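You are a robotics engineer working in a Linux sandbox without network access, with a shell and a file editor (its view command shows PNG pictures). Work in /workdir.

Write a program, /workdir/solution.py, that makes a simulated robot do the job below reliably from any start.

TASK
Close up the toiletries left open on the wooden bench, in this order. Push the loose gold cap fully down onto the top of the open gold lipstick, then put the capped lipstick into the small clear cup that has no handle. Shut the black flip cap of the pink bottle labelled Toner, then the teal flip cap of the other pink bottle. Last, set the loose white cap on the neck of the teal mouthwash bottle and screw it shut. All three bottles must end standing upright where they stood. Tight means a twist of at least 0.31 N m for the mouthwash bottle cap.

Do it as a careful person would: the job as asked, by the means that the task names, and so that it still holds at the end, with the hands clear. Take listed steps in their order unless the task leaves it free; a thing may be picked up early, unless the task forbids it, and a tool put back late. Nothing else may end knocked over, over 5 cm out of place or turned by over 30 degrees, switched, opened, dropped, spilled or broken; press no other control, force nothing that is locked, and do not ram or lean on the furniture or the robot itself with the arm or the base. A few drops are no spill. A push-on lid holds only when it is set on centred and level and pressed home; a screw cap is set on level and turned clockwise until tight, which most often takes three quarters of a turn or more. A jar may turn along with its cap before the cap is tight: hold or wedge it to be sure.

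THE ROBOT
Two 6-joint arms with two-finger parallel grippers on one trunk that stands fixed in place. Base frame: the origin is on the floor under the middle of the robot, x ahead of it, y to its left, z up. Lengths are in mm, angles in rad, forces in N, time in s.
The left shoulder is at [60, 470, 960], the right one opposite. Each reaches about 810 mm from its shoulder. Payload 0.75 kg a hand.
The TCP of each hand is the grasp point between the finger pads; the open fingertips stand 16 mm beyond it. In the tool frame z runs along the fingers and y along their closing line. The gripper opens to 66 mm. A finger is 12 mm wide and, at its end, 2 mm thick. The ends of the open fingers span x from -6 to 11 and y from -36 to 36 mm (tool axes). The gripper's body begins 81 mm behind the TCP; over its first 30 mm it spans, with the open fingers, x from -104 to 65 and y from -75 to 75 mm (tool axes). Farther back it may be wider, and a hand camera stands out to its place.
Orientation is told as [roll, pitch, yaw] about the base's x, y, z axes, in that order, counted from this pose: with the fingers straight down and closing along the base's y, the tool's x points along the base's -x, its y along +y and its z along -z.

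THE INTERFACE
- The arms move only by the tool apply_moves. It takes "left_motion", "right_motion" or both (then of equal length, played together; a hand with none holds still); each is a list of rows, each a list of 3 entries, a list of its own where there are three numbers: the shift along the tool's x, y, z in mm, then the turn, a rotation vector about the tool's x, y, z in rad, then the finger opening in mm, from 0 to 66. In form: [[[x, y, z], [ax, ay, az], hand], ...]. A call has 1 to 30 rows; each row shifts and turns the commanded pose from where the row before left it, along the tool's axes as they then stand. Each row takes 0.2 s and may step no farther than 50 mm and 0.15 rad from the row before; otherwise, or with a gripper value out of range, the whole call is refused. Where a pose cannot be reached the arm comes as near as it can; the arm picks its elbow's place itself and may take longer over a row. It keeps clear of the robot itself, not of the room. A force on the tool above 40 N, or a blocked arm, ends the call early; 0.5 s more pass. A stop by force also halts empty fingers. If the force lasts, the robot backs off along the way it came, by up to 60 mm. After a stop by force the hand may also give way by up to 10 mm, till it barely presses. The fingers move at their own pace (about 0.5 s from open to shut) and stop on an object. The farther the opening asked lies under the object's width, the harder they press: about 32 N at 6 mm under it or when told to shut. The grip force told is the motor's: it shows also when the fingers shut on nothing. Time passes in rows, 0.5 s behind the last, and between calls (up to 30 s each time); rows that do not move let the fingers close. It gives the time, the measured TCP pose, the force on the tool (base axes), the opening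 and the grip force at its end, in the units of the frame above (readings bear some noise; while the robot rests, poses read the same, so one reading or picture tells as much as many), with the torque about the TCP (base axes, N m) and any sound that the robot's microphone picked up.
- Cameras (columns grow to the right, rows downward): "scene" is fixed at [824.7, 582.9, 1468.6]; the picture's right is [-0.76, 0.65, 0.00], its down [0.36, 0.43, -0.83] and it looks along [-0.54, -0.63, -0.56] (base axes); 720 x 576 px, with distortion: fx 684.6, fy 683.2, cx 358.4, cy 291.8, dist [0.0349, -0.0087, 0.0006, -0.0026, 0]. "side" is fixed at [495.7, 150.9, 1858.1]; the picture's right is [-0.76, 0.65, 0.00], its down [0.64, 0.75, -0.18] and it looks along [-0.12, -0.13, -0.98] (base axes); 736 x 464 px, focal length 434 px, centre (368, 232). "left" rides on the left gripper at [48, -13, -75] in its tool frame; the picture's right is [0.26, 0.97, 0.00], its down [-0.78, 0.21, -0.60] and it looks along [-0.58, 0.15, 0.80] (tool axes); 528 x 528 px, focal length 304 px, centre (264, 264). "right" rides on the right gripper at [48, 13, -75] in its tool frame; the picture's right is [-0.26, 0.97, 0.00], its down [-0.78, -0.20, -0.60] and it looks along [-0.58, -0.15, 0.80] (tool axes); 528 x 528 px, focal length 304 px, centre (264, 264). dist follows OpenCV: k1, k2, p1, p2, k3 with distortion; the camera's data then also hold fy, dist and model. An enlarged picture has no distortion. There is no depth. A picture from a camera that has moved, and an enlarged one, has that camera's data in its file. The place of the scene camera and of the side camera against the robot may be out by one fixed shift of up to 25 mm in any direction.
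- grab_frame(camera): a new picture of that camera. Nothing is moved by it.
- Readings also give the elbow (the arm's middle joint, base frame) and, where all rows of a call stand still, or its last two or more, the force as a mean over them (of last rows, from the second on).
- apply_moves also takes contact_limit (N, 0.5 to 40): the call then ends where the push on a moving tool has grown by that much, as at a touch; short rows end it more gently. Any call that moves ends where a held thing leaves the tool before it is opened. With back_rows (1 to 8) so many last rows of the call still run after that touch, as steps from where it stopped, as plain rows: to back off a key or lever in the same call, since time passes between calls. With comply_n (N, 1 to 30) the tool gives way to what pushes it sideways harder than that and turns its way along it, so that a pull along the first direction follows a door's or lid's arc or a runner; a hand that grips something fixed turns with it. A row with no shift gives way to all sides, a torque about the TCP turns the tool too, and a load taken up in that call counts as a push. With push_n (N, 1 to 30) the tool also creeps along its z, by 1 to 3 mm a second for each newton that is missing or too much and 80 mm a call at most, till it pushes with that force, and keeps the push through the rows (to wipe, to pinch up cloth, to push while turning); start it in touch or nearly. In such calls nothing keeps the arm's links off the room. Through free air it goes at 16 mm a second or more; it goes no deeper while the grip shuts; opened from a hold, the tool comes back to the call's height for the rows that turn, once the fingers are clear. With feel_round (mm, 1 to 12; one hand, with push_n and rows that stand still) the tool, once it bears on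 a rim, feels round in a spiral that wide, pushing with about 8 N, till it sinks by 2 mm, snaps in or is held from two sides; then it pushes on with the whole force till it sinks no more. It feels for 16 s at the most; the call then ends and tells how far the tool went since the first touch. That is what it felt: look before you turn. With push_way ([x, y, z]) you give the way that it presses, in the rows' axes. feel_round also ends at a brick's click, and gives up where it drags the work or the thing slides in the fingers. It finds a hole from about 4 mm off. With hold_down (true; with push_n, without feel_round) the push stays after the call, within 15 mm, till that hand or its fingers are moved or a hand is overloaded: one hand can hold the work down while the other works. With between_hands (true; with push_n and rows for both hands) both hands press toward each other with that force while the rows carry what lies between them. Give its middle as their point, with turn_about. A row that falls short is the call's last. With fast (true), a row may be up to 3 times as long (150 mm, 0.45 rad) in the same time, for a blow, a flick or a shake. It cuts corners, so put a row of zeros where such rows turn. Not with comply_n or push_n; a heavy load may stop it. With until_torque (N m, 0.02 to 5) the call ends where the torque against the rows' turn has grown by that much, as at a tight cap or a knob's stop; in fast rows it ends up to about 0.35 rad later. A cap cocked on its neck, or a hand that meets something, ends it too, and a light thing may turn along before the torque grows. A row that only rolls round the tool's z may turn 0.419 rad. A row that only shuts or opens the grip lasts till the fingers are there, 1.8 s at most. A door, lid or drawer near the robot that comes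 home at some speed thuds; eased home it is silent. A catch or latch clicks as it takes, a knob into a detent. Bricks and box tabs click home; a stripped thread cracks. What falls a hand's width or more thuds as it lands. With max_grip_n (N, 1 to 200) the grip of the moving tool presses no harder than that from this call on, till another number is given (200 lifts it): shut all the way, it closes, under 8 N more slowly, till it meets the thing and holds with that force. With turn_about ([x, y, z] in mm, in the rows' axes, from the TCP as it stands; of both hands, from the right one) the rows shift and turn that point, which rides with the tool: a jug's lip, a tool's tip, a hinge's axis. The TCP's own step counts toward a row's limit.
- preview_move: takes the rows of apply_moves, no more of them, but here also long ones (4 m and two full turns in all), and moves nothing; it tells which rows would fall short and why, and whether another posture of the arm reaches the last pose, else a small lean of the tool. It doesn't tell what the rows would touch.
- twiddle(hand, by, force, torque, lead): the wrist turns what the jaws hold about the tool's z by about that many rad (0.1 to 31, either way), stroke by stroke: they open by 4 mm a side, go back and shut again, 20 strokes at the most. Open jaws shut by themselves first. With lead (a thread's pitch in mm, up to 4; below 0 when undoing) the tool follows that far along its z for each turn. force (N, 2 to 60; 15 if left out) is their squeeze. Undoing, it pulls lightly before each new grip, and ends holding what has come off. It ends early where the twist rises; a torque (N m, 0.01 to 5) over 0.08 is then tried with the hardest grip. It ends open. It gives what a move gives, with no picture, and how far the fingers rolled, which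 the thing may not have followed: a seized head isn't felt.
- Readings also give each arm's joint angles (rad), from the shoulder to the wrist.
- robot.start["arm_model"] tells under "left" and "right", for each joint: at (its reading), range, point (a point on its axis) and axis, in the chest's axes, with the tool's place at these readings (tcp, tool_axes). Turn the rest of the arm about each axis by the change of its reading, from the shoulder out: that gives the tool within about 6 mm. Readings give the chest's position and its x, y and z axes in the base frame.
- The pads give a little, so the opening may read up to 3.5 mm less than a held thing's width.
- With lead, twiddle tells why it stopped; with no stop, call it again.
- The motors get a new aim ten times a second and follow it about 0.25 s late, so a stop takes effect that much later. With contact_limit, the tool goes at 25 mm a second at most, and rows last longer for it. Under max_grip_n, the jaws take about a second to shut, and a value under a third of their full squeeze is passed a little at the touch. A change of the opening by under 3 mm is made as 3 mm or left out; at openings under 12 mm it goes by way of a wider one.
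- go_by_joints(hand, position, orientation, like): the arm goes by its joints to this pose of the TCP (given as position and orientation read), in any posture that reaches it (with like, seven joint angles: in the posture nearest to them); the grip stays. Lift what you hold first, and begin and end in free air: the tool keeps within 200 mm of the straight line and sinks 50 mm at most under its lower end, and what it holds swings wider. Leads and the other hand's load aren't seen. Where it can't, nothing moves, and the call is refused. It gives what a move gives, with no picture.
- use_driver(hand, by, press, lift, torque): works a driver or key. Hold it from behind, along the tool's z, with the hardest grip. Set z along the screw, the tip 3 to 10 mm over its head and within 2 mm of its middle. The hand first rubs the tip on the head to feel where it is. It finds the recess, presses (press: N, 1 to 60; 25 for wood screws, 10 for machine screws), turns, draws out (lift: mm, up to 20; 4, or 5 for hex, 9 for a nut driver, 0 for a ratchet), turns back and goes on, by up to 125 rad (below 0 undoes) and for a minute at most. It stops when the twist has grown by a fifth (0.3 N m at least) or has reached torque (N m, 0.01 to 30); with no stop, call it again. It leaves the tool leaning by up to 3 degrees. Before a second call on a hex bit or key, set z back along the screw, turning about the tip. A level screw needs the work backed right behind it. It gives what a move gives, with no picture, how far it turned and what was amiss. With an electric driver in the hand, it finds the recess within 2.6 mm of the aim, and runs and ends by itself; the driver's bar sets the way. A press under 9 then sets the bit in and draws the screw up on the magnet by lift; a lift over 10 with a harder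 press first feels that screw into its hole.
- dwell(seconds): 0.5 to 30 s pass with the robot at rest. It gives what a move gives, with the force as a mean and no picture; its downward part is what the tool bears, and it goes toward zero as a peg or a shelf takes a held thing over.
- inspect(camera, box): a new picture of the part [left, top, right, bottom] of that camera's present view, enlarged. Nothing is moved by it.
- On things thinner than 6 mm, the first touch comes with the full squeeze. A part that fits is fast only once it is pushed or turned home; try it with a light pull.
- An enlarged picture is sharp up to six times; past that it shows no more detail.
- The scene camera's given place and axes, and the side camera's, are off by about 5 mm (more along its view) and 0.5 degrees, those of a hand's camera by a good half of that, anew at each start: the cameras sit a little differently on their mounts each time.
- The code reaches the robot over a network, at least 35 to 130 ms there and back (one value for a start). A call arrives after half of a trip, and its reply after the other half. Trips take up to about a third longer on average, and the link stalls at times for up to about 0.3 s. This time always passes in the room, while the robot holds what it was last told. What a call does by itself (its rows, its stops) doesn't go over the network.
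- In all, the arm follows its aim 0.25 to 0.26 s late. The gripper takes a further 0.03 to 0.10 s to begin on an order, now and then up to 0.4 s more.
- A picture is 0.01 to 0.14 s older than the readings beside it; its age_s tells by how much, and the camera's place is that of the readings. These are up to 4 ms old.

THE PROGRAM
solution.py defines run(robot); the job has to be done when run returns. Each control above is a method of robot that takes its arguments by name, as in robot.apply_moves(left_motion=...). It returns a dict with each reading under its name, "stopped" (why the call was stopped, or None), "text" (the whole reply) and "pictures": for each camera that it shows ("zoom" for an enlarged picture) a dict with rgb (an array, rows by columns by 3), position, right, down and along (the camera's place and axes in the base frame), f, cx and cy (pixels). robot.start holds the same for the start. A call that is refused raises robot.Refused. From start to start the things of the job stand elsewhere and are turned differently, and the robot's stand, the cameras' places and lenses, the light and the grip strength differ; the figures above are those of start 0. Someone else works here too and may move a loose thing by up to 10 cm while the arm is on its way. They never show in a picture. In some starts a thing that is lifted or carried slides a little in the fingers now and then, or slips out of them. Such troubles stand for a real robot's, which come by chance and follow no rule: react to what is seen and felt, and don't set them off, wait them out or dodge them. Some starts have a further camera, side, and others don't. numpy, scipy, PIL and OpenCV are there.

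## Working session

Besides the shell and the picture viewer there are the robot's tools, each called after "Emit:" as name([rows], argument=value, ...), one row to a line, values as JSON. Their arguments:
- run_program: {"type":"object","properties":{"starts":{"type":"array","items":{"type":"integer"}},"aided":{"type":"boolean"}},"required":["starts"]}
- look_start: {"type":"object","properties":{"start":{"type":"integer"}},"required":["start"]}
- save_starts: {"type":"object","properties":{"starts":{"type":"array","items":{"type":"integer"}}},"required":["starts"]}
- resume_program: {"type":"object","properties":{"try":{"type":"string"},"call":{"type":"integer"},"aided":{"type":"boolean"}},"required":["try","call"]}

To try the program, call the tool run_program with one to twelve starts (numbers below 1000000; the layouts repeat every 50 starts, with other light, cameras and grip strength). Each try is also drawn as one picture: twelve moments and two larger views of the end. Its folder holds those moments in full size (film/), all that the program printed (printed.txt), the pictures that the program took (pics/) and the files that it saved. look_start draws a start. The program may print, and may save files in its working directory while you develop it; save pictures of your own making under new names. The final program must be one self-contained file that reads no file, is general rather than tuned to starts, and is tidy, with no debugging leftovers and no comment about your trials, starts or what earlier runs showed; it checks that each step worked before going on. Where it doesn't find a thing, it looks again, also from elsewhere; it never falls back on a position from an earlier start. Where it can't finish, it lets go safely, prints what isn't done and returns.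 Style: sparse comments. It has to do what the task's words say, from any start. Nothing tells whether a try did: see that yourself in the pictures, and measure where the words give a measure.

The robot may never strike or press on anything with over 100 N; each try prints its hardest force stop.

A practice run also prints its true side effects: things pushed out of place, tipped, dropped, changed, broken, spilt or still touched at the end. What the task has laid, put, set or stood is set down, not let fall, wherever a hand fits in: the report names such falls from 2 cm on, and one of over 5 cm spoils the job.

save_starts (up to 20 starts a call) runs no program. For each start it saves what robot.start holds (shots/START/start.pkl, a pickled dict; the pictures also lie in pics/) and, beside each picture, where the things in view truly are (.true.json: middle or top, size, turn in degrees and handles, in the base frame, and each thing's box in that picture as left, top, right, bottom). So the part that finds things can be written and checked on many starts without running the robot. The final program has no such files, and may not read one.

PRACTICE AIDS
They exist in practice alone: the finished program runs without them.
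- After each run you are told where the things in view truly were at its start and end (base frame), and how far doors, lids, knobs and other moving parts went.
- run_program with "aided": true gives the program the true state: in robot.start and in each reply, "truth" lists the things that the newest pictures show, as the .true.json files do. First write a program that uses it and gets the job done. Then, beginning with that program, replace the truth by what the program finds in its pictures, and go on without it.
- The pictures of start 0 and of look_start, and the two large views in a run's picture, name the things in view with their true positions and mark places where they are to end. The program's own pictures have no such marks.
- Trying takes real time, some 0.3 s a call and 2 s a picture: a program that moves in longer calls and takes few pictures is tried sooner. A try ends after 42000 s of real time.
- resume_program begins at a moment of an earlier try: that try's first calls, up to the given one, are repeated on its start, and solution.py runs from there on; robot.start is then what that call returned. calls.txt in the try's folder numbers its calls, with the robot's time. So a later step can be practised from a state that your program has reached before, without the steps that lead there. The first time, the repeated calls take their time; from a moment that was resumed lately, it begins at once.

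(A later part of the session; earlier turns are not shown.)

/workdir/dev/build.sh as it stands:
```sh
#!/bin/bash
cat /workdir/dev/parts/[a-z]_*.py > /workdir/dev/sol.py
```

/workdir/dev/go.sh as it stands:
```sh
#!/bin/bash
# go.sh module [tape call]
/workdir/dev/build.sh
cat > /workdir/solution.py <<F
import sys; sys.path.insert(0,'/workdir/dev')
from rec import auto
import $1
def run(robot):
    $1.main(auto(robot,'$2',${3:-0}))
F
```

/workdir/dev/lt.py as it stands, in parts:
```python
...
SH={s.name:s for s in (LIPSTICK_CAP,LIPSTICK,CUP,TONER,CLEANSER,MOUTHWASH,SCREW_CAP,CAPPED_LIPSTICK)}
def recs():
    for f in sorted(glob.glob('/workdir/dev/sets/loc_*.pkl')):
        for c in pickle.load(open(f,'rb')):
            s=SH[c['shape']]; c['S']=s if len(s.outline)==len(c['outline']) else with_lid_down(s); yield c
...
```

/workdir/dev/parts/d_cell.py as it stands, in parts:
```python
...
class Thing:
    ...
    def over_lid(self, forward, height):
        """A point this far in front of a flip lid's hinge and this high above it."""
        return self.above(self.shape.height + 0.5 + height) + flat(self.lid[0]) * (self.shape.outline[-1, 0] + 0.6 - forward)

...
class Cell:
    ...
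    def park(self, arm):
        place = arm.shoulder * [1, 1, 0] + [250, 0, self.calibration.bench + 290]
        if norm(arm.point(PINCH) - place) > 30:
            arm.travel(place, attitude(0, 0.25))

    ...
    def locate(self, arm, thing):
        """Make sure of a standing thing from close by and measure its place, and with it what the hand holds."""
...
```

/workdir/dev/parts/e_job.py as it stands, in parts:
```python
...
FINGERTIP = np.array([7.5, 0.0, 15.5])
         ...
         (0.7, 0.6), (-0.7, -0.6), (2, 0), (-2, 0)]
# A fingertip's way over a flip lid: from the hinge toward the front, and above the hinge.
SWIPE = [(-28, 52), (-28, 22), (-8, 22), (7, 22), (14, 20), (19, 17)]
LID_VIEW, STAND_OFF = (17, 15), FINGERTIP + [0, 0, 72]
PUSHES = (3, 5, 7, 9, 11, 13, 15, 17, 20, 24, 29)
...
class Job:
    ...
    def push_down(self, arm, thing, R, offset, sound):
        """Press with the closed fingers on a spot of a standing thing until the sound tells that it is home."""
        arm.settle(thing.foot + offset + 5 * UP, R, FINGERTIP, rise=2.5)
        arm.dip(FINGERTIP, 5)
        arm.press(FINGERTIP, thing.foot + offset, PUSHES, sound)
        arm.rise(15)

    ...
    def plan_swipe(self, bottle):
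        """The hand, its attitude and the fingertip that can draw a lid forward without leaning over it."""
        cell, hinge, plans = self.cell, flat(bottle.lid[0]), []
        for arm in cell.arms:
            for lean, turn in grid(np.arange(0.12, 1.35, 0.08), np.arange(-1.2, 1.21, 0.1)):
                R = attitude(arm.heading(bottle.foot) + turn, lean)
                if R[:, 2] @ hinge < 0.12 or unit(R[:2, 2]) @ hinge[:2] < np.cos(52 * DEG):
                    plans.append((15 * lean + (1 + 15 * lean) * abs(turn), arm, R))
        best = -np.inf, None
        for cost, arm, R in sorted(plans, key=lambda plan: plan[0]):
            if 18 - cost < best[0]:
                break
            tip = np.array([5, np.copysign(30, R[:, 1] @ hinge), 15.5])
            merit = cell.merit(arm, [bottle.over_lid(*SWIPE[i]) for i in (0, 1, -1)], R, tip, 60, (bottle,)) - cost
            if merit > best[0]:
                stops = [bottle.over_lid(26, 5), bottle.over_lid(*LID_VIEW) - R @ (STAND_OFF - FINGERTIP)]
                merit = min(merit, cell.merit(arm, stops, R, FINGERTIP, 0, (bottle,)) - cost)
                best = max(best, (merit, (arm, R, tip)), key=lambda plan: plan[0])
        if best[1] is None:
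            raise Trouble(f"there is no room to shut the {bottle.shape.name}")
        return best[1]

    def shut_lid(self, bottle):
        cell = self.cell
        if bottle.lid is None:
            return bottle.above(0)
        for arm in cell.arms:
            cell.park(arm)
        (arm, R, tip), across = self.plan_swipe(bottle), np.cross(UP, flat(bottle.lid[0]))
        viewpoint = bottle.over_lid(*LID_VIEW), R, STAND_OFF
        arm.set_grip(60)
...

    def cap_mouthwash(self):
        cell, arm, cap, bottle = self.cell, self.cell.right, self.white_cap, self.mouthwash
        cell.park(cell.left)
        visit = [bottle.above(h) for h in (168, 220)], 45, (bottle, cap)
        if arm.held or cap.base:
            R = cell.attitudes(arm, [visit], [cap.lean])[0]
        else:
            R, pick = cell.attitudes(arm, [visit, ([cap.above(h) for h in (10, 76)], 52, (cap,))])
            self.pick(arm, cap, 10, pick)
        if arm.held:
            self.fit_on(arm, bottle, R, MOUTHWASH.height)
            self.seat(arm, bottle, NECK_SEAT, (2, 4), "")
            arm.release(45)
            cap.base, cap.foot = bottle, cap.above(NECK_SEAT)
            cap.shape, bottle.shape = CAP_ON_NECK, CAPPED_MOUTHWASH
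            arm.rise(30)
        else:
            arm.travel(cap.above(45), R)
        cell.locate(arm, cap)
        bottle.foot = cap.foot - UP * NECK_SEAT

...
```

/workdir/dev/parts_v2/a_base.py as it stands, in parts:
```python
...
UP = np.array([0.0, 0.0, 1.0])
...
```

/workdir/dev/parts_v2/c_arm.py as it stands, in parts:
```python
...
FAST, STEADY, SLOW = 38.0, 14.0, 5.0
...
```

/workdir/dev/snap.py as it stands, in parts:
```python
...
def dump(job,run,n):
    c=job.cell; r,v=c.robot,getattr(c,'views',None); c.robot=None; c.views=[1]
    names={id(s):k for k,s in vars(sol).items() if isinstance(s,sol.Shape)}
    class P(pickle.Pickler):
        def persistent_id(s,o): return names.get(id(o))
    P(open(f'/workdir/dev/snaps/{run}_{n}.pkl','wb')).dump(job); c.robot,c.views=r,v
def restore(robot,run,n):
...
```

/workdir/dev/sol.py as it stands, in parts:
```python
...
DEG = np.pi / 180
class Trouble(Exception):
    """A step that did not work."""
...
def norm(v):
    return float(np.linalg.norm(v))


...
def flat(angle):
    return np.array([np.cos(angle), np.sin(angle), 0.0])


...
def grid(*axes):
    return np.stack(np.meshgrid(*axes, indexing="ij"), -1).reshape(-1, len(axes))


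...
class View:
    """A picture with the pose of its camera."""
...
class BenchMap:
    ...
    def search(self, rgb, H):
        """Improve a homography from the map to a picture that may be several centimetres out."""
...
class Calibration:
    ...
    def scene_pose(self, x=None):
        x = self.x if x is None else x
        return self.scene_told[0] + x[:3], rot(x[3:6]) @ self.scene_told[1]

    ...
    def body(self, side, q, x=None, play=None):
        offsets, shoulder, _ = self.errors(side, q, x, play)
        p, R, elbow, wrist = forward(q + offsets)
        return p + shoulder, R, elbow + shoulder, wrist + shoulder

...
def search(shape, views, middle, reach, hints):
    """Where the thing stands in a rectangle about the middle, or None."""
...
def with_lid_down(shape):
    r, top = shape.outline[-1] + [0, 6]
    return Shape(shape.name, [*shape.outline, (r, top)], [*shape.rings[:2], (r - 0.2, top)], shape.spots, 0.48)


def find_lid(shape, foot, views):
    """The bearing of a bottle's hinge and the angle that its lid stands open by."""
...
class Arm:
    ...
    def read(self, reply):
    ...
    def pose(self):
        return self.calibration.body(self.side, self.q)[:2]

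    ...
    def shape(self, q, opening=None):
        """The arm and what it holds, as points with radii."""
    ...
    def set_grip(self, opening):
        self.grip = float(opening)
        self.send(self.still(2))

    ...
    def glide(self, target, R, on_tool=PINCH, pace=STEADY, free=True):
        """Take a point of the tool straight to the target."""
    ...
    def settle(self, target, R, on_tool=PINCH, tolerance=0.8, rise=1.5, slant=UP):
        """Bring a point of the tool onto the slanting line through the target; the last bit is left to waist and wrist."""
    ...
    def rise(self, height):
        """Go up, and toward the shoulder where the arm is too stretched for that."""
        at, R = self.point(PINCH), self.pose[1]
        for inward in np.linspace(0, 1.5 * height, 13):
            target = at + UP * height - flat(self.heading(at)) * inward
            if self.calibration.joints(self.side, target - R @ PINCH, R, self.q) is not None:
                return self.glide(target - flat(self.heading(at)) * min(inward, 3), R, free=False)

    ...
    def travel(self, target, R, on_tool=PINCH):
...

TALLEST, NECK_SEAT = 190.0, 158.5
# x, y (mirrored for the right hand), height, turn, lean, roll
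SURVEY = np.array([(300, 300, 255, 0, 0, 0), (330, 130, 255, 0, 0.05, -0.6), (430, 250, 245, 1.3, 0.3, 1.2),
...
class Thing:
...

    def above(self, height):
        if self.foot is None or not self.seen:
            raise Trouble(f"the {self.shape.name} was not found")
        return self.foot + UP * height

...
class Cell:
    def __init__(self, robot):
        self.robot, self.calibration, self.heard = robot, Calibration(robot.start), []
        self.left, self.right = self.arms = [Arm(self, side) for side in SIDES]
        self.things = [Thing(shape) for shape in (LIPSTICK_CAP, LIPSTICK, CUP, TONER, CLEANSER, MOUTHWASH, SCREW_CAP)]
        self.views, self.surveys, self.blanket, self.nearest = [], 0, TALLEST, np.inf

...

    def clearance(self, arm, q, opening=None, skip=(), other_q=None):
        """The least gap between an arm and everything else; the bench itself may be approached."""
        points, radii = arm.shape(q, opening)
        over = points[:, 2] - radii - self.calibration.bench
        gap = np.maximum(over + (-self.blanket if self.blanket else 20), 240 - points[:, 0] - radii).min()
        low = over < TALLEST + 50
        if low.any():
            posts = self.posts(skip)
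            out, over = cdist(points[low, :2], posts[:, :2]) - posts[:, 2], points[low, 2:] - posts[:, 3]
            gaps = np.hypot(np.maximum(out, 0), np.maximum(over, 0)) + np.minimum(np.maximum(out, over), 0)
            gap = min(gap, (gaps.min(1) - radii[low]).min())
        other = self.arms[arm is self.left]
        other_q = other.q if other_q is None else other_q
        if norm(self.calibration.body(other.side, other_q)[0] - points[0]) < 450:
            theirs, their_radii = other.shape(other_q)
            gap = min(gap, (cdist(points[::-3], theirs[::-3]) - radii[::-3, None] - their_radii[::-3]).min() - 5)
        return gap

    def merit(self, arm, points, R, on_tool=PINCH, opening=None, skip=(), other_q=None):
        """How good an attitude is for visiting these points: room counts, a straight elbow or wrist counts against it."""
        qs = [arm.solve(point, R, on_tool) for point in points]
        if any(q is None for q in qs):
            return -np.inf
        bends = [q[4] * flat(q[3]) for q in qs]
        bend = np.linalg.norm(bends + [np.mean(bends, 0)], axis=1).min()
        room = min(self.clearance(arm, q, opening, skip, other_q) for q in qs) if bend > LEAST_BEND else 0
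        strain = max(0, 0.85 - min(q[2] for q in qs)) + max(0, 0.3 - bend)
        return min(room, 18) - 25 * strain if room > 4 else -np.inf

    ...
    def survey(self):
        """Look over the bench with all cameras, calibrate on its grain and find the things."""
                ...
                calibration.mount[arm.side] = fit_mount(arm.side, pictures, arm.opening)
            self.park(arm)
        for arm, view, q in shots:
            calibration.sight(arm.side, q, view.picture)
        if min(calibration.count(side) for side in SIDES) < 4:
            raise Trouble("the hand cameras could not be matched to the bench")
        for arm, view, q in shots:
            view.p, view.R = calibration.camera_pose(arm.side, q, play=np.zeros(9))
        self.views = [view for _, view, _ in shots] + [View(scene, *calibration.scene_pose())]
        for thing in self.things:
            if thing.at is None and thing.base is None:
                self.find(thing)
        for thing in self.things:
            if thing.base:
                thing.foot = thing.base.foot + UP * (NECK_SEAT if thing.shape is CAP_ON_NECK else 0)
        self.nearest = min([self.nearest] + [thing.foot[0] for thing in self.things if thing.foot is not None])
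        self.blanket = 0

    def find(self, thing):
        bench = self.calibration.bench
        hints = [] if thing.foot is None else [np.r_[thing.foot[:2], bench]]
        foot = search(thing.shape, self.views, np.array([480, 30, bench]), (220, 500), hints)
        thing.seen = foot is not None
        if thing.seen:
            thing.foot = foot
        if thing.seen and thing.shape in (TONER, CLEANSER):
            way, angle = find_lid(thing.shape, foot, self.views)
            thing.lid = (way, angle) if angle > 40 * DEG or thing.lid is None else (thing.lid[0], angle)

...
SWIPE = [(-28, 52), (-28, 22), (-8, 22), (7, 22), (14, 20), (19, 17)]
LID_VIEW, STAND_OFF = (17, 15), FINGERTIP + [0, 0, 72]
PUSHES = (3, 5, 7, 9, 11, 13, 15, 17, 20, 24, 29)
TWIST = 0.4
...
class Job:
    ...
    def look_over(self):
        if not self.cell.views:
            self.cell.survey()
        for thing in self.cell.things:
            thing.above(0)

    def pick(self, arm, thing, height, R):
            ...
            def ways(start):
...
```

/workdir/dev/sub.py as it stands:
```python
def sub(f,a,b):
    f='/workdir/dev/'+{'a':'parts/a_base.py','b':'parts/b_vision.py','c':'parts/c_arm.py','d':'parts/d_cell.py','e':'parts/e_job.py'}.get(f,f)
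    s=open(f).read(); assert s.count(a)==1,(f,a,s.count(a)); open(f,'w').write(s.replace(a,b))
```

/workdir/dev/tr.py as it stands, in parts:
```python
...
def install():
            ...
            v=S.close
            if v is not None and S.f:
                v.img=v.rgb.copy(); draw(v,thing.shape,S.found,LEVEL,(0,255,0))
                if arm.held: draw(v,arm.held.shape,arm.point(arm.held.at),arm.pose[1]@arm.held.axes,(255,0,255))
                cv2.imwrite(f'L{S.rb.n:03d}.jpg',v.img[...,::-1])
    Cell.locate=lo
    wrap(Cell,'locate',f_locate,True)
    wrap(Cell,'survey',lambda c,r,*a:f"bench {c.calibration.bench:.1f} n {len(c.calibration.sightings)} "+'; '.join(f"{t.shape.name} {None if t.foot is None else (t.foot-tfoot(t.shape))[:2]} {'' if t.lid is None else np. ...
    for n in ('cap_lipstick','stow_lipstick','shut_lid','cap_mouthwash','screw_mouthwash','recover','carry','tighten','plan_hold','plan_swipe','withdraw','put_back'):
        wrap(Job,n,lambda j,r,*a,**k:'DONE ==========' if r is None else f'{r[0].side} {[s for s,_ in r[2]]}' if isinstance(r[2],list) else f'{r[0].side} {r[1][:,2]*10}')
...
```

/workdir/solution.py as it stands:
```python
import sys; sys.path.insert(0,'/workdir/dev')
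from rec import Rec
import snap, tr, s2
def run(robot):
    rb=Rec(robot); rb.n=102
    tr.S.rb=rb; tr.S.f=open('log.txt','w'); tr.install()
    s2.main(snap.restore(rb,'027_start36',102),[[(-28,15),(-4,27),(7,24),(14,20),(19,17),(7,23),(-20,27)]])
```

```bash
cd /workdir/dev; cp -r parts parts_v3; python - <<'E'
from sub import sub
sub('b','''def find_lid(shape, foot, views):
    """The bearing of a bottle's hinge and the angle that its lid stands open by."""''','''def find_lid(shape, foot, views, ways=np.arange(0, 360, 12) * DEG):
    """The bearing of a bottle's hinge and the angle that its lid stands open by."""''')
sub('b','''    poses = np.vstack([[0, 0], grid(np.arange(0, 360, 12), np.arange(20, 151, 10))]) * DEG
''','''    poses = np.vstack([[ways[0], 0], grid(ways, np.arange(10, 151, 10) * DEG)])
''')
E
./build.sh; cat > an9.py <<'E'
from lt import *
import time
for c in recs():
    if c['shape'] in ('toner bottle','cleanser bottle'):
        S=SH[c['shape']]
        if c['lid'] is not None: way=c['lid'][0]
        t=time.time()
        a=find_lid(S,c['found'],[c['close']],[way]); b=find_lid(S,c['found'],[c['view']],[way])
        print(c['run'],c['n'],c['shape'],None if c['lid'] is None else np.array(c['lid'])/DEG,a/DEG,b/DEG,round(time.time()-t,2))
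E
python an9.py
```

```text
026_start1020 104 toner bottle [  0. 103.] [-2. 97.] [ -4. 100.] 0.3
026_start1020 116 toner bottle [ 0. 30.] [-8. 14.] [-8. 14.] 0.2
026_start1020 128 toner bottle None [ 6. -3.] [-8.  0.] 0.22
026_start1020 133 cleanser bottle [180. 100.] [188.  53.] [180. 100.] 0.29
026_start1020 145 cleanser bottle [180.  30.] [182.   0.] [186.   3.] 0.29
026_start1020 160 cleanser bottle None [184.  -6.] [174.  -6.] 0.29
026_start119 108 toner bottle [ -2. 100.] [-4. 97.] [-2. 97.] 0.24
026_start119 121 toner bottle [-2. 30.] [-8. 17.] [-4. 17.] 0.22
026_start119 135 toner bottle None [-2.  0.] [-4.  0.] 0.22
026_start119 140 cleanser bottle [182. 100.] [190.  73.] [178. 100.] 0.22
026_start119 152 cleanser bottle [182.  30.] [174.  13.] [178.  13.] 0.25
026_start119 164 cleanser bottle None [190.  10.] [190.   7.] 0.24
026_start14 98 toner bottle [  0. 100.] [ 4. 97.] [ 0. 97.] 0.3
026_start14 110 toner bottle [ 0. 30.] [ 8. 14.] [ 8. 17.] 0.24
026_start14 122 toner bottle None [-2. 40.] [8. 0.] 0.24
026_start14 127 cleanser bottle [182. 100.] [190.  60.] [190.  63.] 0.31
026_start14 139 cleanser bottle [182.  30.] [178.   6.] [190.   3.] 0.3
026_start14 153 cleanser bottle None [174.   3.] [174.   3.] 0.29
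026_start322 96 toner bottle [  4. 100.] [ 2. 94.] [ 0. 94.] 0.25
026_start322 108 toner bottle [ 4. 30.] [-4. -3.] [12. 34.] 0.23
026_start322 124 toner bottle None [2. 4.] [-4.  4.] 0.24
026_start322 129 cleanser bottle [180. 100.] [188.  47.] [188.  47.] 0.27
026_start322 142 cleanser bottle [180.  30.] [188.   6.] [186.  16.] 0.28
026_start322 152 cleanser bottle None [188.  -6.] [178.  -6.] 0.29
026_start50021 103 toner bottle [  0. 100.] [ 4. 93.] [ 2. 93.] 0.26
026_start50021 115 toner bottle [ 0. 30.] [ 4. 23.] [ 4. 23.] 0.25
026_start50021 127 toner bottle None [8. 0.] [-2. -6.] 0.24
026_start50021 132 cleanser bottle [180. 100.] [180. 100.] [180. 100.] 0.23
026_start50021 144 cleanser bottle [180.  30.] [172.  10.] [174.  10.] 0.25
026_start50021 156 cleanser bottle None [188.  14.] [188.   6.] 0.24
026_start624 104 toner bottle [  2. 100.] [-4. 93.] [ 0. 93.] 0.25
026_start624 117 toner bottle [ 2. 30.] [ 0. 20.] [ 4. 20.] 0.24
026_start624 130 toner bottle None [6. 0.] [-6.  0.] 0.27
026_start624 135 cleanser bottle [182. 100.] [190.  56.] [190.  56.] 0.3
026_start624 147 cleanser bottle [182.  30.] [182.   0.] [174.   0.] 0.3
026_start624 165 cleanser bottle None [182.  -6.] [174.  -3.] 0.29
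026_start7423 98 toner bottle [  0. 100.] [ -6. 106.] [ -8. 106.] 0.24
026_start7423 110 toner bottle [ 0. 30.] [ 8. 17.] [ 8. 17.] 0.21
026_start7423 121 toner bottle None [6. 0.] [8. 0.] 0.22
026_start7423 126 cleanser bottle [178. 100.] [180. 100.] [180. 100.] 0.28
026_start7423 138 cleanser bottle [178.  30.] [176.  10.] [174.  10.] 0.31
026_start7423 149 cleanser bottle None [182.   6.] [172.   6.] 0.32
026_start999925 96 toner bottle [ -2. 103.] [ 6. 96.] [ 2. 93.] 0.25
026_start999925 109 toner bottle [-2. 30.] [ 6. -6.] [-6. -6.] 0.23
026_start999925 122 toner bottle None [-4. -6.] [-2. -6.] 0.26
026_start999925 127 cleanser bottle [182. 100.] [190.  56.] [190.  53.] 0.3
026_start999925 139 cleanser bottle [182.  30.] [182.   0.] [190.   0.] 0.29
026_start999925 152 cleanser bottle None [182.  -6.] [176.   0.] 0.29
```

```bash
cd /workdir/dev; python - <<'E'
from sub import sub
sub('e','''# A fingertip's way over a flip lid: from the hinge toward the front, and above the hinge.
SWIPE = [(-28, 52), (-28, 22), (-8, 22), (7, 22), (14, 20), (19, 17)]
''','''# A fingertip's way over a flip lid, as (in front of the hinge, above it). It rises as it meets the lid, which would
# jam under a sinking finger, and goes back the way it came.
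SWIPE = [(-28, 52), (-28, 15), (-4, 27), (7, 24), (14, 20), (19, 17), (7, 23), (-20, 27)]
''')
sub('e','''SWIPE[i]) for i in (0, 1, -1)]''','''SWIPE[i]) for i in (0, 1, 5)]''')
s=open('parts/e_job.py').read()
a=s.index('    def shut_lid(self, bottle):'); b=s.index('    def cap_mouthwash')
s=s[:a]+'''    def swipe(self, arm, bottle, R, tip):
        across = np.cross(UP, flat(bottle.lid[0]))
        stops = [bottle.over_lid(*stop) - 4 * across * (across @ R[:, 2]) for stop in SWIPE]
        arm.glide(stops[0], R, tip + [0, 0, 15])
        for stop in stops[:2]:
            arm.settle(stop, R, tip, tolerance=3, rise=3)
        for stop in stops[2:]:
            arm.glide(stop, R, tip, SLOW)
        arm.rise(20)

    def shut_lid(self, bottle):
        cell = self.cell
        for arm in cell.arms:
            cell.park(arm)
        arm, R, tip = self.plan_swipe(bottle)
        viewpoint = bottle.over_lid(*LID_VIEW), R, STAND_OFF
        arm.set_grip(60)
        arm.travel(*viewpoint)
        cell.locate(arm, bottle)
        for _ in range(2):
            if "click" not in cell.heard and bottle.lid[1] > LID_LOW:
                self.swipe(arm, bottle, R, tip)
                arm.glide(*viewpoint)
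                view = cell.locate(arm, bottle)
                bottle.lid = bottle.lid[0], find_lid(bottle.shape, bottle.foot, [view], bottle.lid[:1])[1]
        for forward in (25, 28):
            if "click" not in cell.heard:
                arm.set_grip(0)
                arm.glide(bottle.over_lid(forward - 3, 34), R, FINGERTIP)
                arm.glide(bottle.over_lid(forward, 14), R, FINGERTIP, SLOW)
                self.push_down(arm, bottle, R, bottle.over_lid(forward, 6.6) - bottle.foot, "click")
                arm.glide(*viewpoint)
                if "click" in cell.heard:
                    bottle.shape, bottle.lid = with_lid_down(bottle.shape), (bottle.lid[0], 0)
                cell.locate(arm, bottle)
        if "click" not in cell.heard:
            bottle.lid = bottle.lid[0], 100 * DEG
            raise Trouble(f"the lid of the {bottle.shape.name} did not click shut")

'''+s[b:]
open('parts/e_job.py','w').write(s)
E
grep -n "lid" parts/d_cell.py
```

```text
16:        self.shape, self.foot, self.lid, self.at, self.axes = shape, None, None, None, None
28:    def over_lid(self, forward, height):
29:        """A point this far in front of a flip lid's hinge and this high above it."""
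30:        return self.above(self.shape.height + 0.5 + height) + flat(self.lid[0]) * (self.shape.outline[-1, 0] + 0.6 - forward)
36:        if self.lid is not None:
37:            p, R = lid_pose(self.shape, self.foot, *self.lid)
167:            way, angle = find_lid(thing.shape, foot, self.views)
168:            thing.lid = (way, angle) if angle > 40 * DEG or thing.lid is None else (thing.lid[0], angle)
```

```bash
cd /workdir/dev; python - <<'E'
from sub import sub
sub('e','''        cell = self.cell
        for arm in cell.arms:
            cell.park(arm)
        arm, R, tip = self.plan_swipe(bottle)
''','''        cell = self.cell
        bottle.require()
        if bottle.lid is None:
            return
        for arm in cell.arms:
            cell.park(arm)
        arm, R, tip = self.plan_swipe(bottle)
''')
sub('e','''                arm.glide(*viewpoint)
                if "click" in cell.heard:
                    bottle.shape, bottle.lid = with_lid_down(bottle.shape), (bottle.lid[0], 0)
                cell.locate(arm, bottle)
        if "click" not in cell.heard:
            bottle.lid = bottle.lid[0], 100 * DEG
            raise Trouble(f"the lid of the {bottle.shape.name} did not click shut")
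''','''            arm.glide(*viewpoint)
            if "click" in cell.heard:
                bottle.shape, bottle.lid = with_lid_down(bottle.shape), None
            cell.locate(arm, bottle)
            if bottle.lid is None:
                return
        raise Trouble(f"the lid of the {bottle.shape.name} did not click shut")
''')
sub('e','''LID_VIEW, STAND_OFF = (17, 15), FINGERTIP + [0, 0, 72]
''','''LID_VIEW, STAND_OFF = (17, 15), FINGERTIP + [0, 0, 72]
''')
sub('e','''        if not self.cell.views:
            self.cell.survey()
        for thing in self.cell.things:
            thing.above(0)
''','''        if not self.cell.surveys:
            self.cell.survey()
        for thing in self.cell.things:
            thing.require()
''')
sub('d','''TALLEST, NECK_SEAT = 190.0, 158.5
''','''TALLEST, NECK_SEAT, LID_LOW = 190.0, 158.5, 41 * DEG
''')
sub('d','''    def above(self, height):
        if self.foot is None or not self.seen:
            raise Trouble(f"the {self.shape.name} was not found")
        return''','''    def require(self):
        if self.foot is None or not self.seen:
            raise Trouble(f"the {self.shape.name} was not found")

    def above(self, height):
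        self.require()
        return''')
sub('d','''        self.views, self.surveys, self.blanket, self.nearest = [], 0, TALLEST, np.inf''','''        self.surveys, self.blanket, self.nearest = 0, TALLEST, np.inf''')
sub('d','''    def clearance(self, arm, q, opening=None, skip=(), other_q=None):''','''    def clearance(self, arm, q, opening=None, skip=()):''')
sub('d','''        other_q = other.q if other_q is None else other_q
        if norm(self.calibration.body(other.side, other_q)[0] - points[0]) < 450:
            theirs, their_radii = other.shape(other_q)''','''        if norm(other.pose[0] - points[0]) < 450:
            theirs, their_radii = other.shape(other.q)''')
sub('d','''opening=None, skip=(), other_q=None):
        """How good''','''opening=None, skip=()):
        """How good''')
sub('d','''opening, skip, other_q) for q''','''opening, skip) for q''')
sub('d','''        self.views = [view for _, view, _ in shots] + [View(scene, *calibration.scene_pose())]
        for thing in self.things:
            if thing.at is None and thing.base is None:
                self.find(thing)''','''        views = [view for _, view, _ in shots] + [View(scene, *calibration.scene_pose())]
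        for thing in self.things:
            if thing.at is None and thing.base is None:
                self.find(thing, views)''')
sub('d','''    def find(self, thing):''','''    def find(self, thing, views):''')
sub('d','''search(thing.shape, self.views,''','''search(thing.shape, views,''')
sub('d','''find_lid(thing.shape, foot, self.views)
            thing.lid = (way, angle) if angle > 40 * DEG or''','''find_lid(thing.shape, foot, views)
            thing.lid = (way, angle) if angle > LID_LOW or''')
sub('d','''        thing.foot = foot

    def check_hold''','''        thing.foot = foot
        return view

    def check_hold''')
sub('snap.py',"r,v=c.robot,getattr(c,'views',None); c.robot=None; c.views=[1]","r=c.robot; c.robot=None")
sub('snap.py',"c.robot,c.views=r,v","c.robot=r")
sub('tr.py',"'plan_hold','plan_swipe',","'plan_hold','plan_swipe','swipe',")
E
grep -n "other_q" parts/*; ./go.sh tr; python -c "import sol"; cat /workdir/solution.py
```

```text
import sys; sys.path.insert(0,'/workdir/dev')
from rec import auto
import tr
def run(robot):
    tr.main(auto(robot,'',0))
```

Emit:
run_program(starts=[35,36,26,31,33,37,38,39], aided=true)

```text
start 35: the program ran to its end; ended at 558 s after 302 calls; force stops 0; side effects: none; picture: runs/033_start35/film.png
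truly, at the start (base frame, mm): lipstick middle [480.0, 19.0, 884.0], turned -108.0 degrees; rinsing cup middle [544.0, 253.0, 898.0], turned -89.0 degrees; toner bottle lid middle [613.0, 30.0, 1009.0], turned to 100.0 degrees (shut 0.0, open 150.0); cleanser bottle lid middle [546.0, -200.0, 1016.0], turned to 100.0 degrees (shut 0.0, open 150.0); mouthwash bottle middle [478.0, -105.0, 934.0], turned 70.0 degrees; mouthwash bottle cap middle [430.0, -190.0, 858.0], turned 90.0 degrees; lipstick cap middle [470.0, 220.0, 873.0], turned 90.0 degrees; cleanser bottle middle [570.0, -200.0, 924.0], turned 90.0 degrees; toner bottle middle [590.0, 30.0, 921.0], turned -90.0 degrees
truly, at the end (base frame, mm): lipstick middle [557.0, 246.0, 889.0], turned -85.0 degrees; rinsing cup middle [544.0, 253.0, 898.0], turned -89.0 degrees; toner bottle lid middle [589.0, 30.0, 995.0], turned to -0.0 degrees (shut 0.0, open 150.0); cleanser bottle lid middle [571.0, -200.0, 1002.0], turned to -0.0 degrees (shut 0.0, open 150.0); mouthwash bottle middle [475.0, -106.0, 934.0], turned 70.0 degrees; lipstick cap middle [557.0, 246.0, 906.0], turned 85.0 degrees; mouthwash bottle cap middle [475.0, -106.0, 1014.0], turned -164.0 degrees; cleanser bottle middle [570.0, -200.0, 925.0], turned 90.0 degrees
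truly, parts that move: toner bottle lid turns from 0 (shut) to 150 (open) degrees: 100 at the start, -0 to 100 on the way, -0 at the end; cleanser bottle lid turns from 0 (shut) to 150 (open) degrees: 100 at the start, -0 to 100 on the way, -0 at the end; bath thermometer power button slides from 0 (shut) to 2 (open) mm: -0 at the start, -0 to -0 on the way, -0 at the end; wax heater dial turns from 0 (shut) to 140 (open) degrees: 0 at the start, 0 to 0 on the way, 0 at the end; label printer print button slides from 0 (shut) to 2 (open) mm: -0 at the start, -0 to -0 on the way, -0 at the end; steriliser box start button slides from 0 (shut) to 2 (open) mm: -0 at the start, -0 to -0 on the way, -0 at the end; brush washer power button slides from 0 (shut) to 2 (open) mm: -0 at the start, -0 to -0 on the way, -0 at the end; ultrasonic cleaner start button slides from 0 (shut) to 2 (open) mm: -0 at the start, -0 to -0 on the way, -0 at the end
All done.

start 36: the program ran to its end; ended at 492 s after 271 calls; force stops 0; side effects: none; picture: runs/033_start36/film.png
truly, at the start (base frame, mm): lipstick middle [343.0, 176.0, 884.0], turned 55.0 degrees; rinsing cup middle [385.0, 330.0, 898.0], turned 24.0 degrees; toner bottle lid middle [563.0, -20.0, 1009.0], turned to 100.0 degrees (shut 0.0, open 150.0); cleanser bottle lid middle [496.0, -250.0, 1016.0], turned to 100.0 degrees (shut 0.0, open 150.0); mouthwash bottle middle [429.0, -104.0, 934.0], turned 86.0 degrees; lipstick cap middle [420.0, 170.0, 873.0], turned 90.0 degrees; mouthwash bottle cap middle [380.0, -240.0, 858.0], turned 90.0 degrees; cleanser bottle middle [520.0, -250.0, 924.0], turned 90.0 degrees; toner bottle middle [540.0, -20.0, 921.0], turned -90.0 degrees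; bath thermometer power button middle [585.0, 122.0, 865.0], slid to -0.0 (shut 0.0, open 2.0); bath thermometer middle [585.0, 40.0, 857.0], turned -90.0 degrees; nail buffer middle [610.0, -160.0, 861.0], turned 82.0 degrees
truly, at the end (base frame, mm): lipstick middle [384.0, 328.0, 889.0], turned 77.0 degrees; rinsing cup middle [385.0, 329.0, 898.0], turned 23.0 degrees; toner bottle lid middle [539.0, -20.0, 995.0], turned to -0.0 degrees (shut 0.0, open 150.0); cleanser bottle lid middle [521.0, -250.0, 1002.0], turned to -0.0 degrees (shut 0.0, open 150.0); mouthwash bottle middle [426.0, -107.0, 934.0], turned 86.0 degrees; lipstick cap middle [384.0, 328.0, 906.0], turned 105.0 degrees; cleanser bottle middle [520.0, -250.0, 925.0], turned 90.0 degrees; mouthwash bottle cap middle [426.0, -107.0, 1014.0], turned -158.0 degrees; blusher brush middle [600.0, -390.0, 863.0], turned 95.0 degrees; bangle middle [620.0, 460.0, 853.0], turned 90.0 degrees; bangle middle [620.0, 385.0, 853.0], turned 90.0 degrees
truly, parts that move: toner bottle lid turns from 0 (shut) to 150 (open) degrees: 100 at the start, -0 to 100 on the way, -0 at the end; cleanser bottle lid turns from 0 (shut) to 150 (open) degrees: 100 at the start, -0 to 100 on the way, -0 at the end; bath thermometer power button slides from 0 (shut) to 2 (open) mm: -0 at the start, -0 to -0 on the way, -0 at the end; wax heater dial turns from 0 (shut) to 140 (open) degrees: 0 at the start, 0 to 0 on the way, 0 at the end; label printer print button slides from 0 (shut) to 2 (open) mm: -0 at the start, -0 to -0 on the way, -0 at the end; steriliser box start button slides from 0 (shut) to 2 (open) mm: -0 at the start, -0 to -0 on the way, -0 at the end; brush washer power button slides from 0 (shut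) to 2 (open) mm: -0 at the start, -0 to -0 on the way, -0 at the end; steriliser box lid turns from 0 (shut) to 105 (open) degrees: -0 at the start, -0 to -0 on the way, -0 at the end
All done.

start 26: the program ran to its end; ended at 547 s after 301 calls; force stops 0; side effects: none; picture: runs/033_start26/film.png
truly, at the start (base frame, mm): lipstick middle [341.0, -5.0, 884.0], turned -45.0 degrees; rinsing cup middle [514.0, 276.0, 898.0], turned -151.0 degrees; toner bottle lid middle [563.0, -70.0, 1009.0], turned to 100.0 degrees (shut 0.0, open 150.0); cleanser bottle lid middle [496.0, -300.0, 1016.0], turned to 100.0 degrees (shut 0.0, open 150.0); mouthwash bottle middle [482.0, -208.0, 934.0], turned -168.0 degrees; mouthwash bottle cap middle [380.0, -290.0, 858.0], turned 90.0 degrees; cleanser bottle middle [520.0, -300.0, 924.0], turned 90.0 degrees; toner bottle middle [540.0, -70.0, 921.0], turned -90.0 degrees; bangle middle [620.0, 410.0, 853.0], turned 90.0 degrees; press-on nail stand middle [630.0, 550.0, 861.0], turned -90.0 degrees; bangle middle [620.0, 335.0, 853.0], turned 90.0 degrees; press-on nail stand middle [630.0, 680.0, 861.0], turned -90.0 degrees; nail buffer middle [610.0, -210.0, 861.0], turned 82.0 degrees; finger ring middle [695.0, 375.0, 852.0], turned 90.0 degrees; lipstick cap middle [420.0, 120.0, 873.0], turned 90.0 degrees; gel brush middle [700.0, 590.0, 856.0], turned 94.0 degrees
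truly, at the end (base frame, mm): lipstick middle [522.0, 274.0, 889.0], turned -11.0 degrees; rinsing cup middle [514.0, 276.0, 898.0], turned -151.0 degrees; toner bottle lid middle [539.0, -70.0, 995.0], turned to -0.0 degrees (shut 0.0, open 150.0); cleanser bottle lid middle [520.0, -300.0, 1002.0], turned to -0.0 degrees (shut 0.0, open 150.0); mouthwash bottle middle [479.0, -206.0, 934.0], turned -167.0 degrees; mouthwash bottle cap middle [479.0, -206.0, 1014.0], turned -145.0 degrees; cleanser bottle middle [520.0, -300.0, 924.0], turned 90.0 degrees; lipstick cap middle [522.0, 274.0, 906.0], turned 110.0 degrees; blusher brush middle [600.0, -440.0, 863.0], turned 95.0 degrees; bangle middle [620.0, 410.0, 853.0], turned 90.0 degrees
truly, parts that move: toner bottle lid turns from 0 (shut) to 150 (open) degrees: 100 at the start, -0 to 100 on the way, -0 at the end; cleanser bottle lid turns from 0 (shut) to 150 (open) degrees: 100 at the start, -0 to 100 on the way, -0 at the end; bath thermometer power button slides from 0 (shut) to 2 (open) mm: -0 at the start, -0 to -0 on the way, -0 at the end; wax heater dial turns from 0 (shut) to 140 (open) degrees: 0 at the start, 0 to 0 on the way, 0 at the end; ultrasonic cleaner start button slides from 0 (shut) to 2 (open) mm: -0 at the start, -0 to -0 on the way, -0 at the end; steriliser box start button slides from 0 (shut) to 2 (open) mm: -0 at the start, -0 to -0 on the way, -0 at the end; label printer print button slides from 0 (shut) to 2 (open) mm: -0 at the start, -0 to -0 on the way, -0 at the end; steriliser box lid turns from 0 (shut) to 105 (open) degrees: -0 at the start, -0 to -0 on the way, -0 at the end
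All done.

start 31: the program ran to its end; ended at 1003 s after 456 calls; force stops 0; side effects: none; picture: runs/033_start31/film.png
truly, at the start (base frame, mm): lipstick middle [522.0, -16.0, 884.0], turned 156.0 degrees; rinsing cup middle [501.0, 251.0, 898.0], turned -170.0 degrees; toner bottle lid middle [613.0, -70.0, 1009.0], turned to 100.0 degrees (shut 0.0, open 150.0); cleanser bottle lid middle [546.0, -300.0, 1016.0], turned to 100.0 degrees (shut 0.0, open 150.0); mouthwash bottle middle [590.0, -219.0, 934.0], turned 171.0 degrees; mouthwash bottle cap middle [430.0, -290.0, 858.0], turned 90.0 degrees; lipstick cap middle [470.0, 120.0, 873.0], turned 90.0 degrees; cleanser bottle middle [570.0, -300.0, 924.0], turned 90.0 degrees; toner bottle middle [590.0, -70.0, 921.0], turned -90.0 degrees; bath thermometer power button middle [635.0, 72.0, 865.0], slid to -0.0 (shut 0.0, open 2.0)
truly, at the end (base frame, mm): lipstick middle [514.0, 241.0, 889.0], turned 177.0 degrees; rinsing cup middle [501.0, 251.0, 898.0], turned -171.0 degrees; toner bottle lid middle [589.0, -70.0, 995.0], turned to 0.0 degrees (shut 0.0, open 150.0); cleanser bottle lid middle [571.0, -300.0, 1002.0], turned to -0.0 degrees (shut 0.0, open 150.0); mouthwash bottle middle [579.0, -223.0, 934.0], turned 173.0 degrees; lipstick cap middle [514.0, 241.0, 906.0], turned 93.0 degrees; cleanser bottle middle [570.0, -300.0, 925.0], turned 90.0 degrees; mouthwash bottle cap middle [579.0, -223.0, 1014.0], turned -166.0 degrees
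truly, parts that move: toner bottle lid turns from 0 (shut) to 150 (open) degrees: 100 at the start, 0 to 100 on the way, 0 at the end; cleanser bottle lid turns from 0 (shut) to 150 (open) degrees: 100 at the start, -0 to 100 on the way, -0 at the end; bath thermometer power button slides from 0 (shut) to 2 (open) mm: -0 at the start, -0 to -0 on the way, -0 at the end; wax heater dial turns from 0 (shut) to 140 (open) degrees: 0 at the start, 0 to 0 on the way, 0 at the end; label printer print button slides from 0 (shut) to 2 (open) mm: -0 at the start, -0 to -0 on the way, -0 at the end; steriliser box start button slides from 0 (shut) to 2 (open) mm: -0 at the start, -0 to -0 on the way, -0 at the end; ultrasonic cleaner start button slides from 0 (shut) to 2 (open) mm: -0 at the start, -0 to -0 on the way, -0 at the end; steriliser box lid turns from 0 (shut) to 105 (open) degrees: -0 at the start, -0 to -0 on the way, -0 at the end
put the lipstick into the cup: the rinsing cup does not show where it was
put the lipstick into the cup: the rinsing cup does not show where it was
put the lipstick into the cup: the rinsing cup does not show where it was
All done.

start 33: the program ran to its end; ended at 486 s after 273 calls; force stops 0; side effects: none; picture: runs/033_start33/film.png
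truly, at the start (base frame, mm): lipstick middle [334.0, 10.0, 884.0], turned -121.0 degrees; rinsing cup middle [448.0, 240.0, 898.0], turned -8.0 degrees; toner bottle lid middle [563.0, -20.0, 1009.0], turned to 100.0 degrees (shut 0.0, open 150.0); cleanser bottle lid middle [496.0, -250.0, 1016.0], turned to 100.0 degrees (shut 0.0, open 150.0); mouthwash bottle middle [397.0, -61.0, 934.0], turned -118.0 degrees; lipstick cap middle [420.0, 170.0, 873.0], turned 90.0 degrees; mouthwash bottle cap middle [380.0, -240.0, 858.0], turned 90.0 degrees; toner bottle middle [540.0, -20.0, 921.0], turned -90.0 degrees; cleanser bottle middle [520.0, -250.0, 924.0], turned 90.0 degrees; bath thermometer power button middle [585.0, 122.0, 865.0], slid to -0.0 (shut 0.0, open 2.0); bath thermometer middle [585.0, 40.0, 857.0], turned -90.0 degrees
truly, at the end (base frame, mm): lipstick middle [450.0, 237.0, 889.0], turned -69.0 degrees; rinsing cup middle [448.0, 240.0, 898.0], turned -8.0 degrees; toner bottle lid middle [539.0, -20.0, 995.0], turned to -0.0 degrees (shut 0.0, open 150.0); cleanser bottle lid middle [521.0, -250.0, 1002.0], turned to -0.0 degrees (shut 0.0, open 150.0); mouthwash bottle middle [396.0, -65.0, 934.0], turned -123.0 degrees; lipstick cap middle [450.0, 237.0, 906.0], turned -4.0 degrees; cleanser bottle middle [520.0, -250.0, 925.0], turned 90.0 degrees; blusher brush middle [600.0, -390.0, 863.0], turned 95.0 degrees; bangle middle [620.0, 460.0, 853.0], turned 90.0 degrees; mouthwash bottle cap middle [396.0, -65.0, 1014.0], turned -157.0 degrees; bangle middle [620.0, 385.0, 853.0], turned 90.0 degrees; rechargeable battery middle [600.0, -627.0, 857.0], turned 90.0 degrees
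truly, parts that move: toner bottle lid turns from 0 (shut) to 150 (open) degrees: 100 at the start, -0 to 100 on the way, -0 at the end; cleanser bottle lid turns from 0 (shut) to 150 (open) degrees: 100 at the start, -0 to 100 on the way, -0 at the end; bath thermometer power button slides from 0 (shut) to 2 (open) mm: -0 at the start, -0 to -0 on the way, -0 at the end; wax heater dial turns from 0 (shut) to 140 (open) degrees: 0 at the start, 0 to 0 on the way, 0 at the end; label printer print button slides from 0 (shut) to 2 (open) mm: -0 at the start, -0 to -0 on the way, -0 at the end; steriliser box start button slides from 0 (shut) to 2 (open) mm: -0 at the start, -0 to -0 on the way, -0 at the end; brush washer power button slides from 0 (shut) to 2 (open) mm: -0 at the start, -0 to -0 on the way, -0 at the end; steriliser box lid turns from 0 (shut) to 105 (open) degrees: -0 at the start, -0 to -0 on the way, -0 at the end
All done.

start 37: the program ran to its end; ended at 518 s after 294 calls; force stops 0; side effects: none; picture: runs/033_start37/film.png
truly, at the start (base frame, mm): lipstick middle [424.0, 114.0, 884.0], turned 176.0 degrees; rinsing cup middle [487.0, 307.0, 898.0], turned 40.0 degrees; toner bottle lid middle [613.0, 30.0, 1009.0], turned to 100.0 degrees (shut 0.0, open 150.0); cleanser bottle lid middle [546.0, -200.0, 1016.0], turned to 100.0 degrees (shut 0.0, open 150.0); mouthwash bottle middle [558.0, -108.0, 934.0], turned -142.0 degrees; mouthwash bottle cap middle [430.0, -190.0, 858.0], turned 90.0 degrees; lipstick cap middle [470.0, 220.0, 873.0], turned 90.0 degrees; cleanser bottle middle [570.0, -200.0, 924.0], turned 90.0 degrees; toner bottle middle [590.0, 30.0, 921.0], turned -90.0 degrees
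truly, at the end (base frame, mm): lipstick middle [489.0, 307.0, 889.0], turned -161.0 degrees; rinsing cup middle [487.0, 307.0, 898.0], turned 40.0 degrees; toner bottle lid middle [589.0, 30.0, 995.0], turned to -0.0 degrees (shut 0.0, open 150.0); cleanser bottle lid middle [571.0, -200.0, 1002.0], turned to -0.0 degrees (shut 0.0, open 150.0); mouthwash bottle middle [556.0, -111.0, 934.0], turned -141.0 degrees; lipstick cap middle [489.0, 307.0, 906.0], turned 146.0 degrees; cleanser bottle middle [570.0, -200.0, 925.0], turned 90.0 degrees
truly, parts that move: toner bottle lid turns from 0 (shut) to 150 (open) degrees: 100 at the start, -0 to 100 on the way, -0 at the end; cleanser bottle lid turns from 0 (shut) to 150 (open) degrees: 100 at the start, -0 to 100 on the way, -0 at the end; bath thermometer power button slides from 0 (shut) to 2 (open) mm: -0 at the start, -0 to -0 on the way, -0 at the end; wax heater dial turns from 0 (shut) to 140 (open) degrees: 0 at the start, 0 to 0 on the way, 0 at the end; label printer print button slides from 0 (shut) to 2 (open) mm: -0 at the start, -0 to -0 on the way, -0 at the end; steriliser box start button slides from 0 (shut) to 2 (open) mm: -0 at the start, -0 to -0 on the way, -0 at the end; brush washer power button slides from 0 (shut) to 2 (open) mm: -0 at the start, -0 to -0 on the way, -0 at the end; ultrasonic cleaner start button slides from 0 (shut) to 2 (open) mm: -0 at the start, -0 to -0 on the way, -0 at the end
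All done.

start 38: the program ran to its end; ended at 529 s after 294 calls; force stops 0; side effects: none; picture: runs/033_start38/film.png
truly, at the start (base frame, mm): lipstick middle [478.0, 159.0, 884.0], turned 56.0 degrees; rinsing cup middle [480.0, 368.0, 898.0], turned -35.0 degrees; toner bottle lid middle [563.0, -20.0, 1009.0], turned to 100.0 degrees (shut 0.0, open 150.0); cleanser bottle lid middle [496.0, -250.0, 1016.0], turned to 100.0 degrees (shut 0.0, open 150.0); mouthwash bottle middle [443.0, -75.0, 934.0], turned -66.0 degrees; lipstick cap middle [420.0, 170.0, 873.0], turned 90.0 degrees; mouthwash bottle cap middle [380.0, -240.0, 858.0], turned 90.0 degrees; cleanser bottle middle [520.0, -250.0, 924.0], turned 90.0 degrees; toner bottle middle [540.0, -20.0, 921.0], turned -90.0 degrees; bath thermometer power button middle [585.0, 122.0, 865.0], slid to -0.0 (shut 0.0, open 2.0); bath thermometer middle [585.0, 40.0, 857.0], turned -90.0 degrees
truly, at the end (base frame, mm): lipstick middle [483.0, 366.0, 889.0], turned 78.0 degrees; rinsing cup middle [480.0, 368.0, 898.0], turned -35.0 degrees; toner bottle lid middle [539.0, -20.0, 995.0], turned to -0.0 degrees (shut 0.0, open 150.0); cleanser bottle lid middle [521.0, -250.0, 1002.0], turned to -0.0 degrees (shut 0.0, open 150.0); mouthwash bottle middle [438.0, -75.0, 934.0], turned -68.0 degrees; lipstick cap middle [483.0, 366.0, 906.0], turned 116.0 degrees; cleanser bottle middle [520.0, -250.0, 925.0], turned 90.0 degrees; bangle middle [620.0, 460.0, 853.0], turned 90.0 degrees; blusher brush middle [600.0, -390.0, 863.0], turned 95.0 degrees; bangle middle [620.0, 385.0, 853.0], turned 90.0 degrees; mouthwash bottle cap middle [438.0, -75.0, 1014.0], turned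 -159.0 degrees; rechargeable battery middle [600.0, -627.0, 857.0], turned 90.0 degrees
truly, parts that move: toner bottle lid turns from 0 (shut) to 150 (open) degrees: 100 at the start, -0 to 100 on the way, -0 at the end; cleanser bottle lid turns from 0 (shut) to 150 (open) degrees: 100 at the start, -0 to 100 on the way, -0 at the end; bath thermometer power button slides from 0 (shut) to 2 (open) mm: -0 at the start, -0 to -0 on the way, -0 at the end; wax heater dial turns from 0 (shut) to 140 (open) degrees: 0 at the start, 0 to 0 on the way, 0 at the end; label printer print button slides from 0 (shut) to 2 (open) mm: -0 at the start, -0 to -0 on the way, -0 at the end; steriliser box start button slides from 0 (shut) to 2 (open) mm: -0 at the start, -0 to -0 on the way, -0 at the end; brush washer power button slides from 0 (shut) to 2 (open) mm: -0 at the start, -0 to -0 on the way, -0 at the end; steriliser box lid turns from 0 (shut) to 105 (open) degrees: -0 at the start, -0 to -0 on the way, -0 at the end
All done.

start 39: the program ran to its end; ended at 491 s after 273 calls; force stops 0; side effects: none; picture: runs/033_start39/film.png
truly, at the start (base frame, mm): lipstick middle [494.0, 135.0, 884.0], turned 91.0 degrees; rinsing cup middle [512.0, 298.0, 898.0], turned -29.0 degrees; toner bottle lid middle [563.0, -20.0, 1009.0], turned to 100.0 degrees (shut 0.0, open 150.0); cleanser bottle lid middle [496.0, -250.0, 1016.0], turned to 100.0 degrees (shut 0.0, open 150.0); mouthwash bottle middle [441.0, -168.0, 934.0], turned -94.0 degrees; mouthwash bottle cap middle [380.0, -240.0, 858.0], turned 90.0 degrees; lipstick cap middle [420.0, 170.0, 873.0], turned 90.0 degrees; cleanser bottle middle [520.0, -250.0, 924.0],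 turned 90.0 degrees; toner bottle middle [540.0, -20.0, 921.0], turned -90.0 degrees; bath thermometer power button middle [585.0, 122.0, 865.0], slid to -0.0 (shut 0.0, open 2.0); nail buffer middle [610.0, -160.0, 861.0], turned 82.0 degrees; bath thermometer middle [585.0, 40.0, 857.0], turned -90.0 degrees; blusher brush middle [600.0, -390.0, 863.0], turned 95.0 degrees
truly, at the end (base frame, mm): lipstick middle [522.0, 295.0, 889.0], turned 109.0 degrees; rinsing cup middle [512.0, 297.0, 898.0], turned -27.0 degrees; toner bottle lid middle [539.0, -20.0, 995.0], turned to -0.0 degrees (shut 0.0, open 150.0); cleanser bottle lid middle [521.0, -250.0, 1002.0], turned to -0.0 degrees (shut 0.0, open 150.0); mouthwash bottle middle [440.0, -169.0, 934.0], turned -94.0 degrees; mouthwash bottle cap middle [440.0, -169.0, 1014.0], turned -134.0 degrees; lipstick cap middle [522.0, 295.0, 906.0], turned 111.0 degrees; cleanser bottle middle [520.0, -250.0, 925.0], turned 90.0 degrees; blusher brush middle [600.0, -390.0, 863.0], turned 95.0 degrees; bangle middle [620.0, 460.0, 853.0], turned 90.0 degrees; bangle middle [620.0, 385.0, 853.0], turned 90.0 degrees; rechargeable battery middle [600.0, -627.0, 857.0], turned 90.0 degrees; rechargeable battery middle [600.0, -653.0, 857.0], turned 90.0 degrees
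truly, parts that move: toner bottle lid turns from 0 (shut) to 150 (open) degrees: 100 at the start, -0 to 100 on the way, -0 at the end; cleanser bottle lid turns from 0 (shut) to 150 (open) degrees: 100 at the start, -0 to 100 on the way, -0 at the end; bath thermometer power button slides from 0 (shut) to 2 (open) mm: -0 at the start, -0 to -0 on the way, -0 at the end; wax heater dial turns from 0 (shut) to 140 (open) degrees: 0 at the start, 0 to 0 on the way, 0 at the end; label printer print button slides from 0 (shut) to 2 (open) mm: -0 at the start, -0 to -0 on the way, -0 at the end; steriliser box start button slides from 0 (shut) to 2 (open) mm: -0 at the start, -0 to -0 on the way, -0 at the end; brush washer power button slides from 0 (shut) to 2 (open) mm: -0 at the start, -0 to -0 on the way, -0 at the end; steriliser box lid turns from 0 (shut) to 105 (open) degrees: -0 at the start, -0 to -0 on the way, -0 at the end
All done.
```

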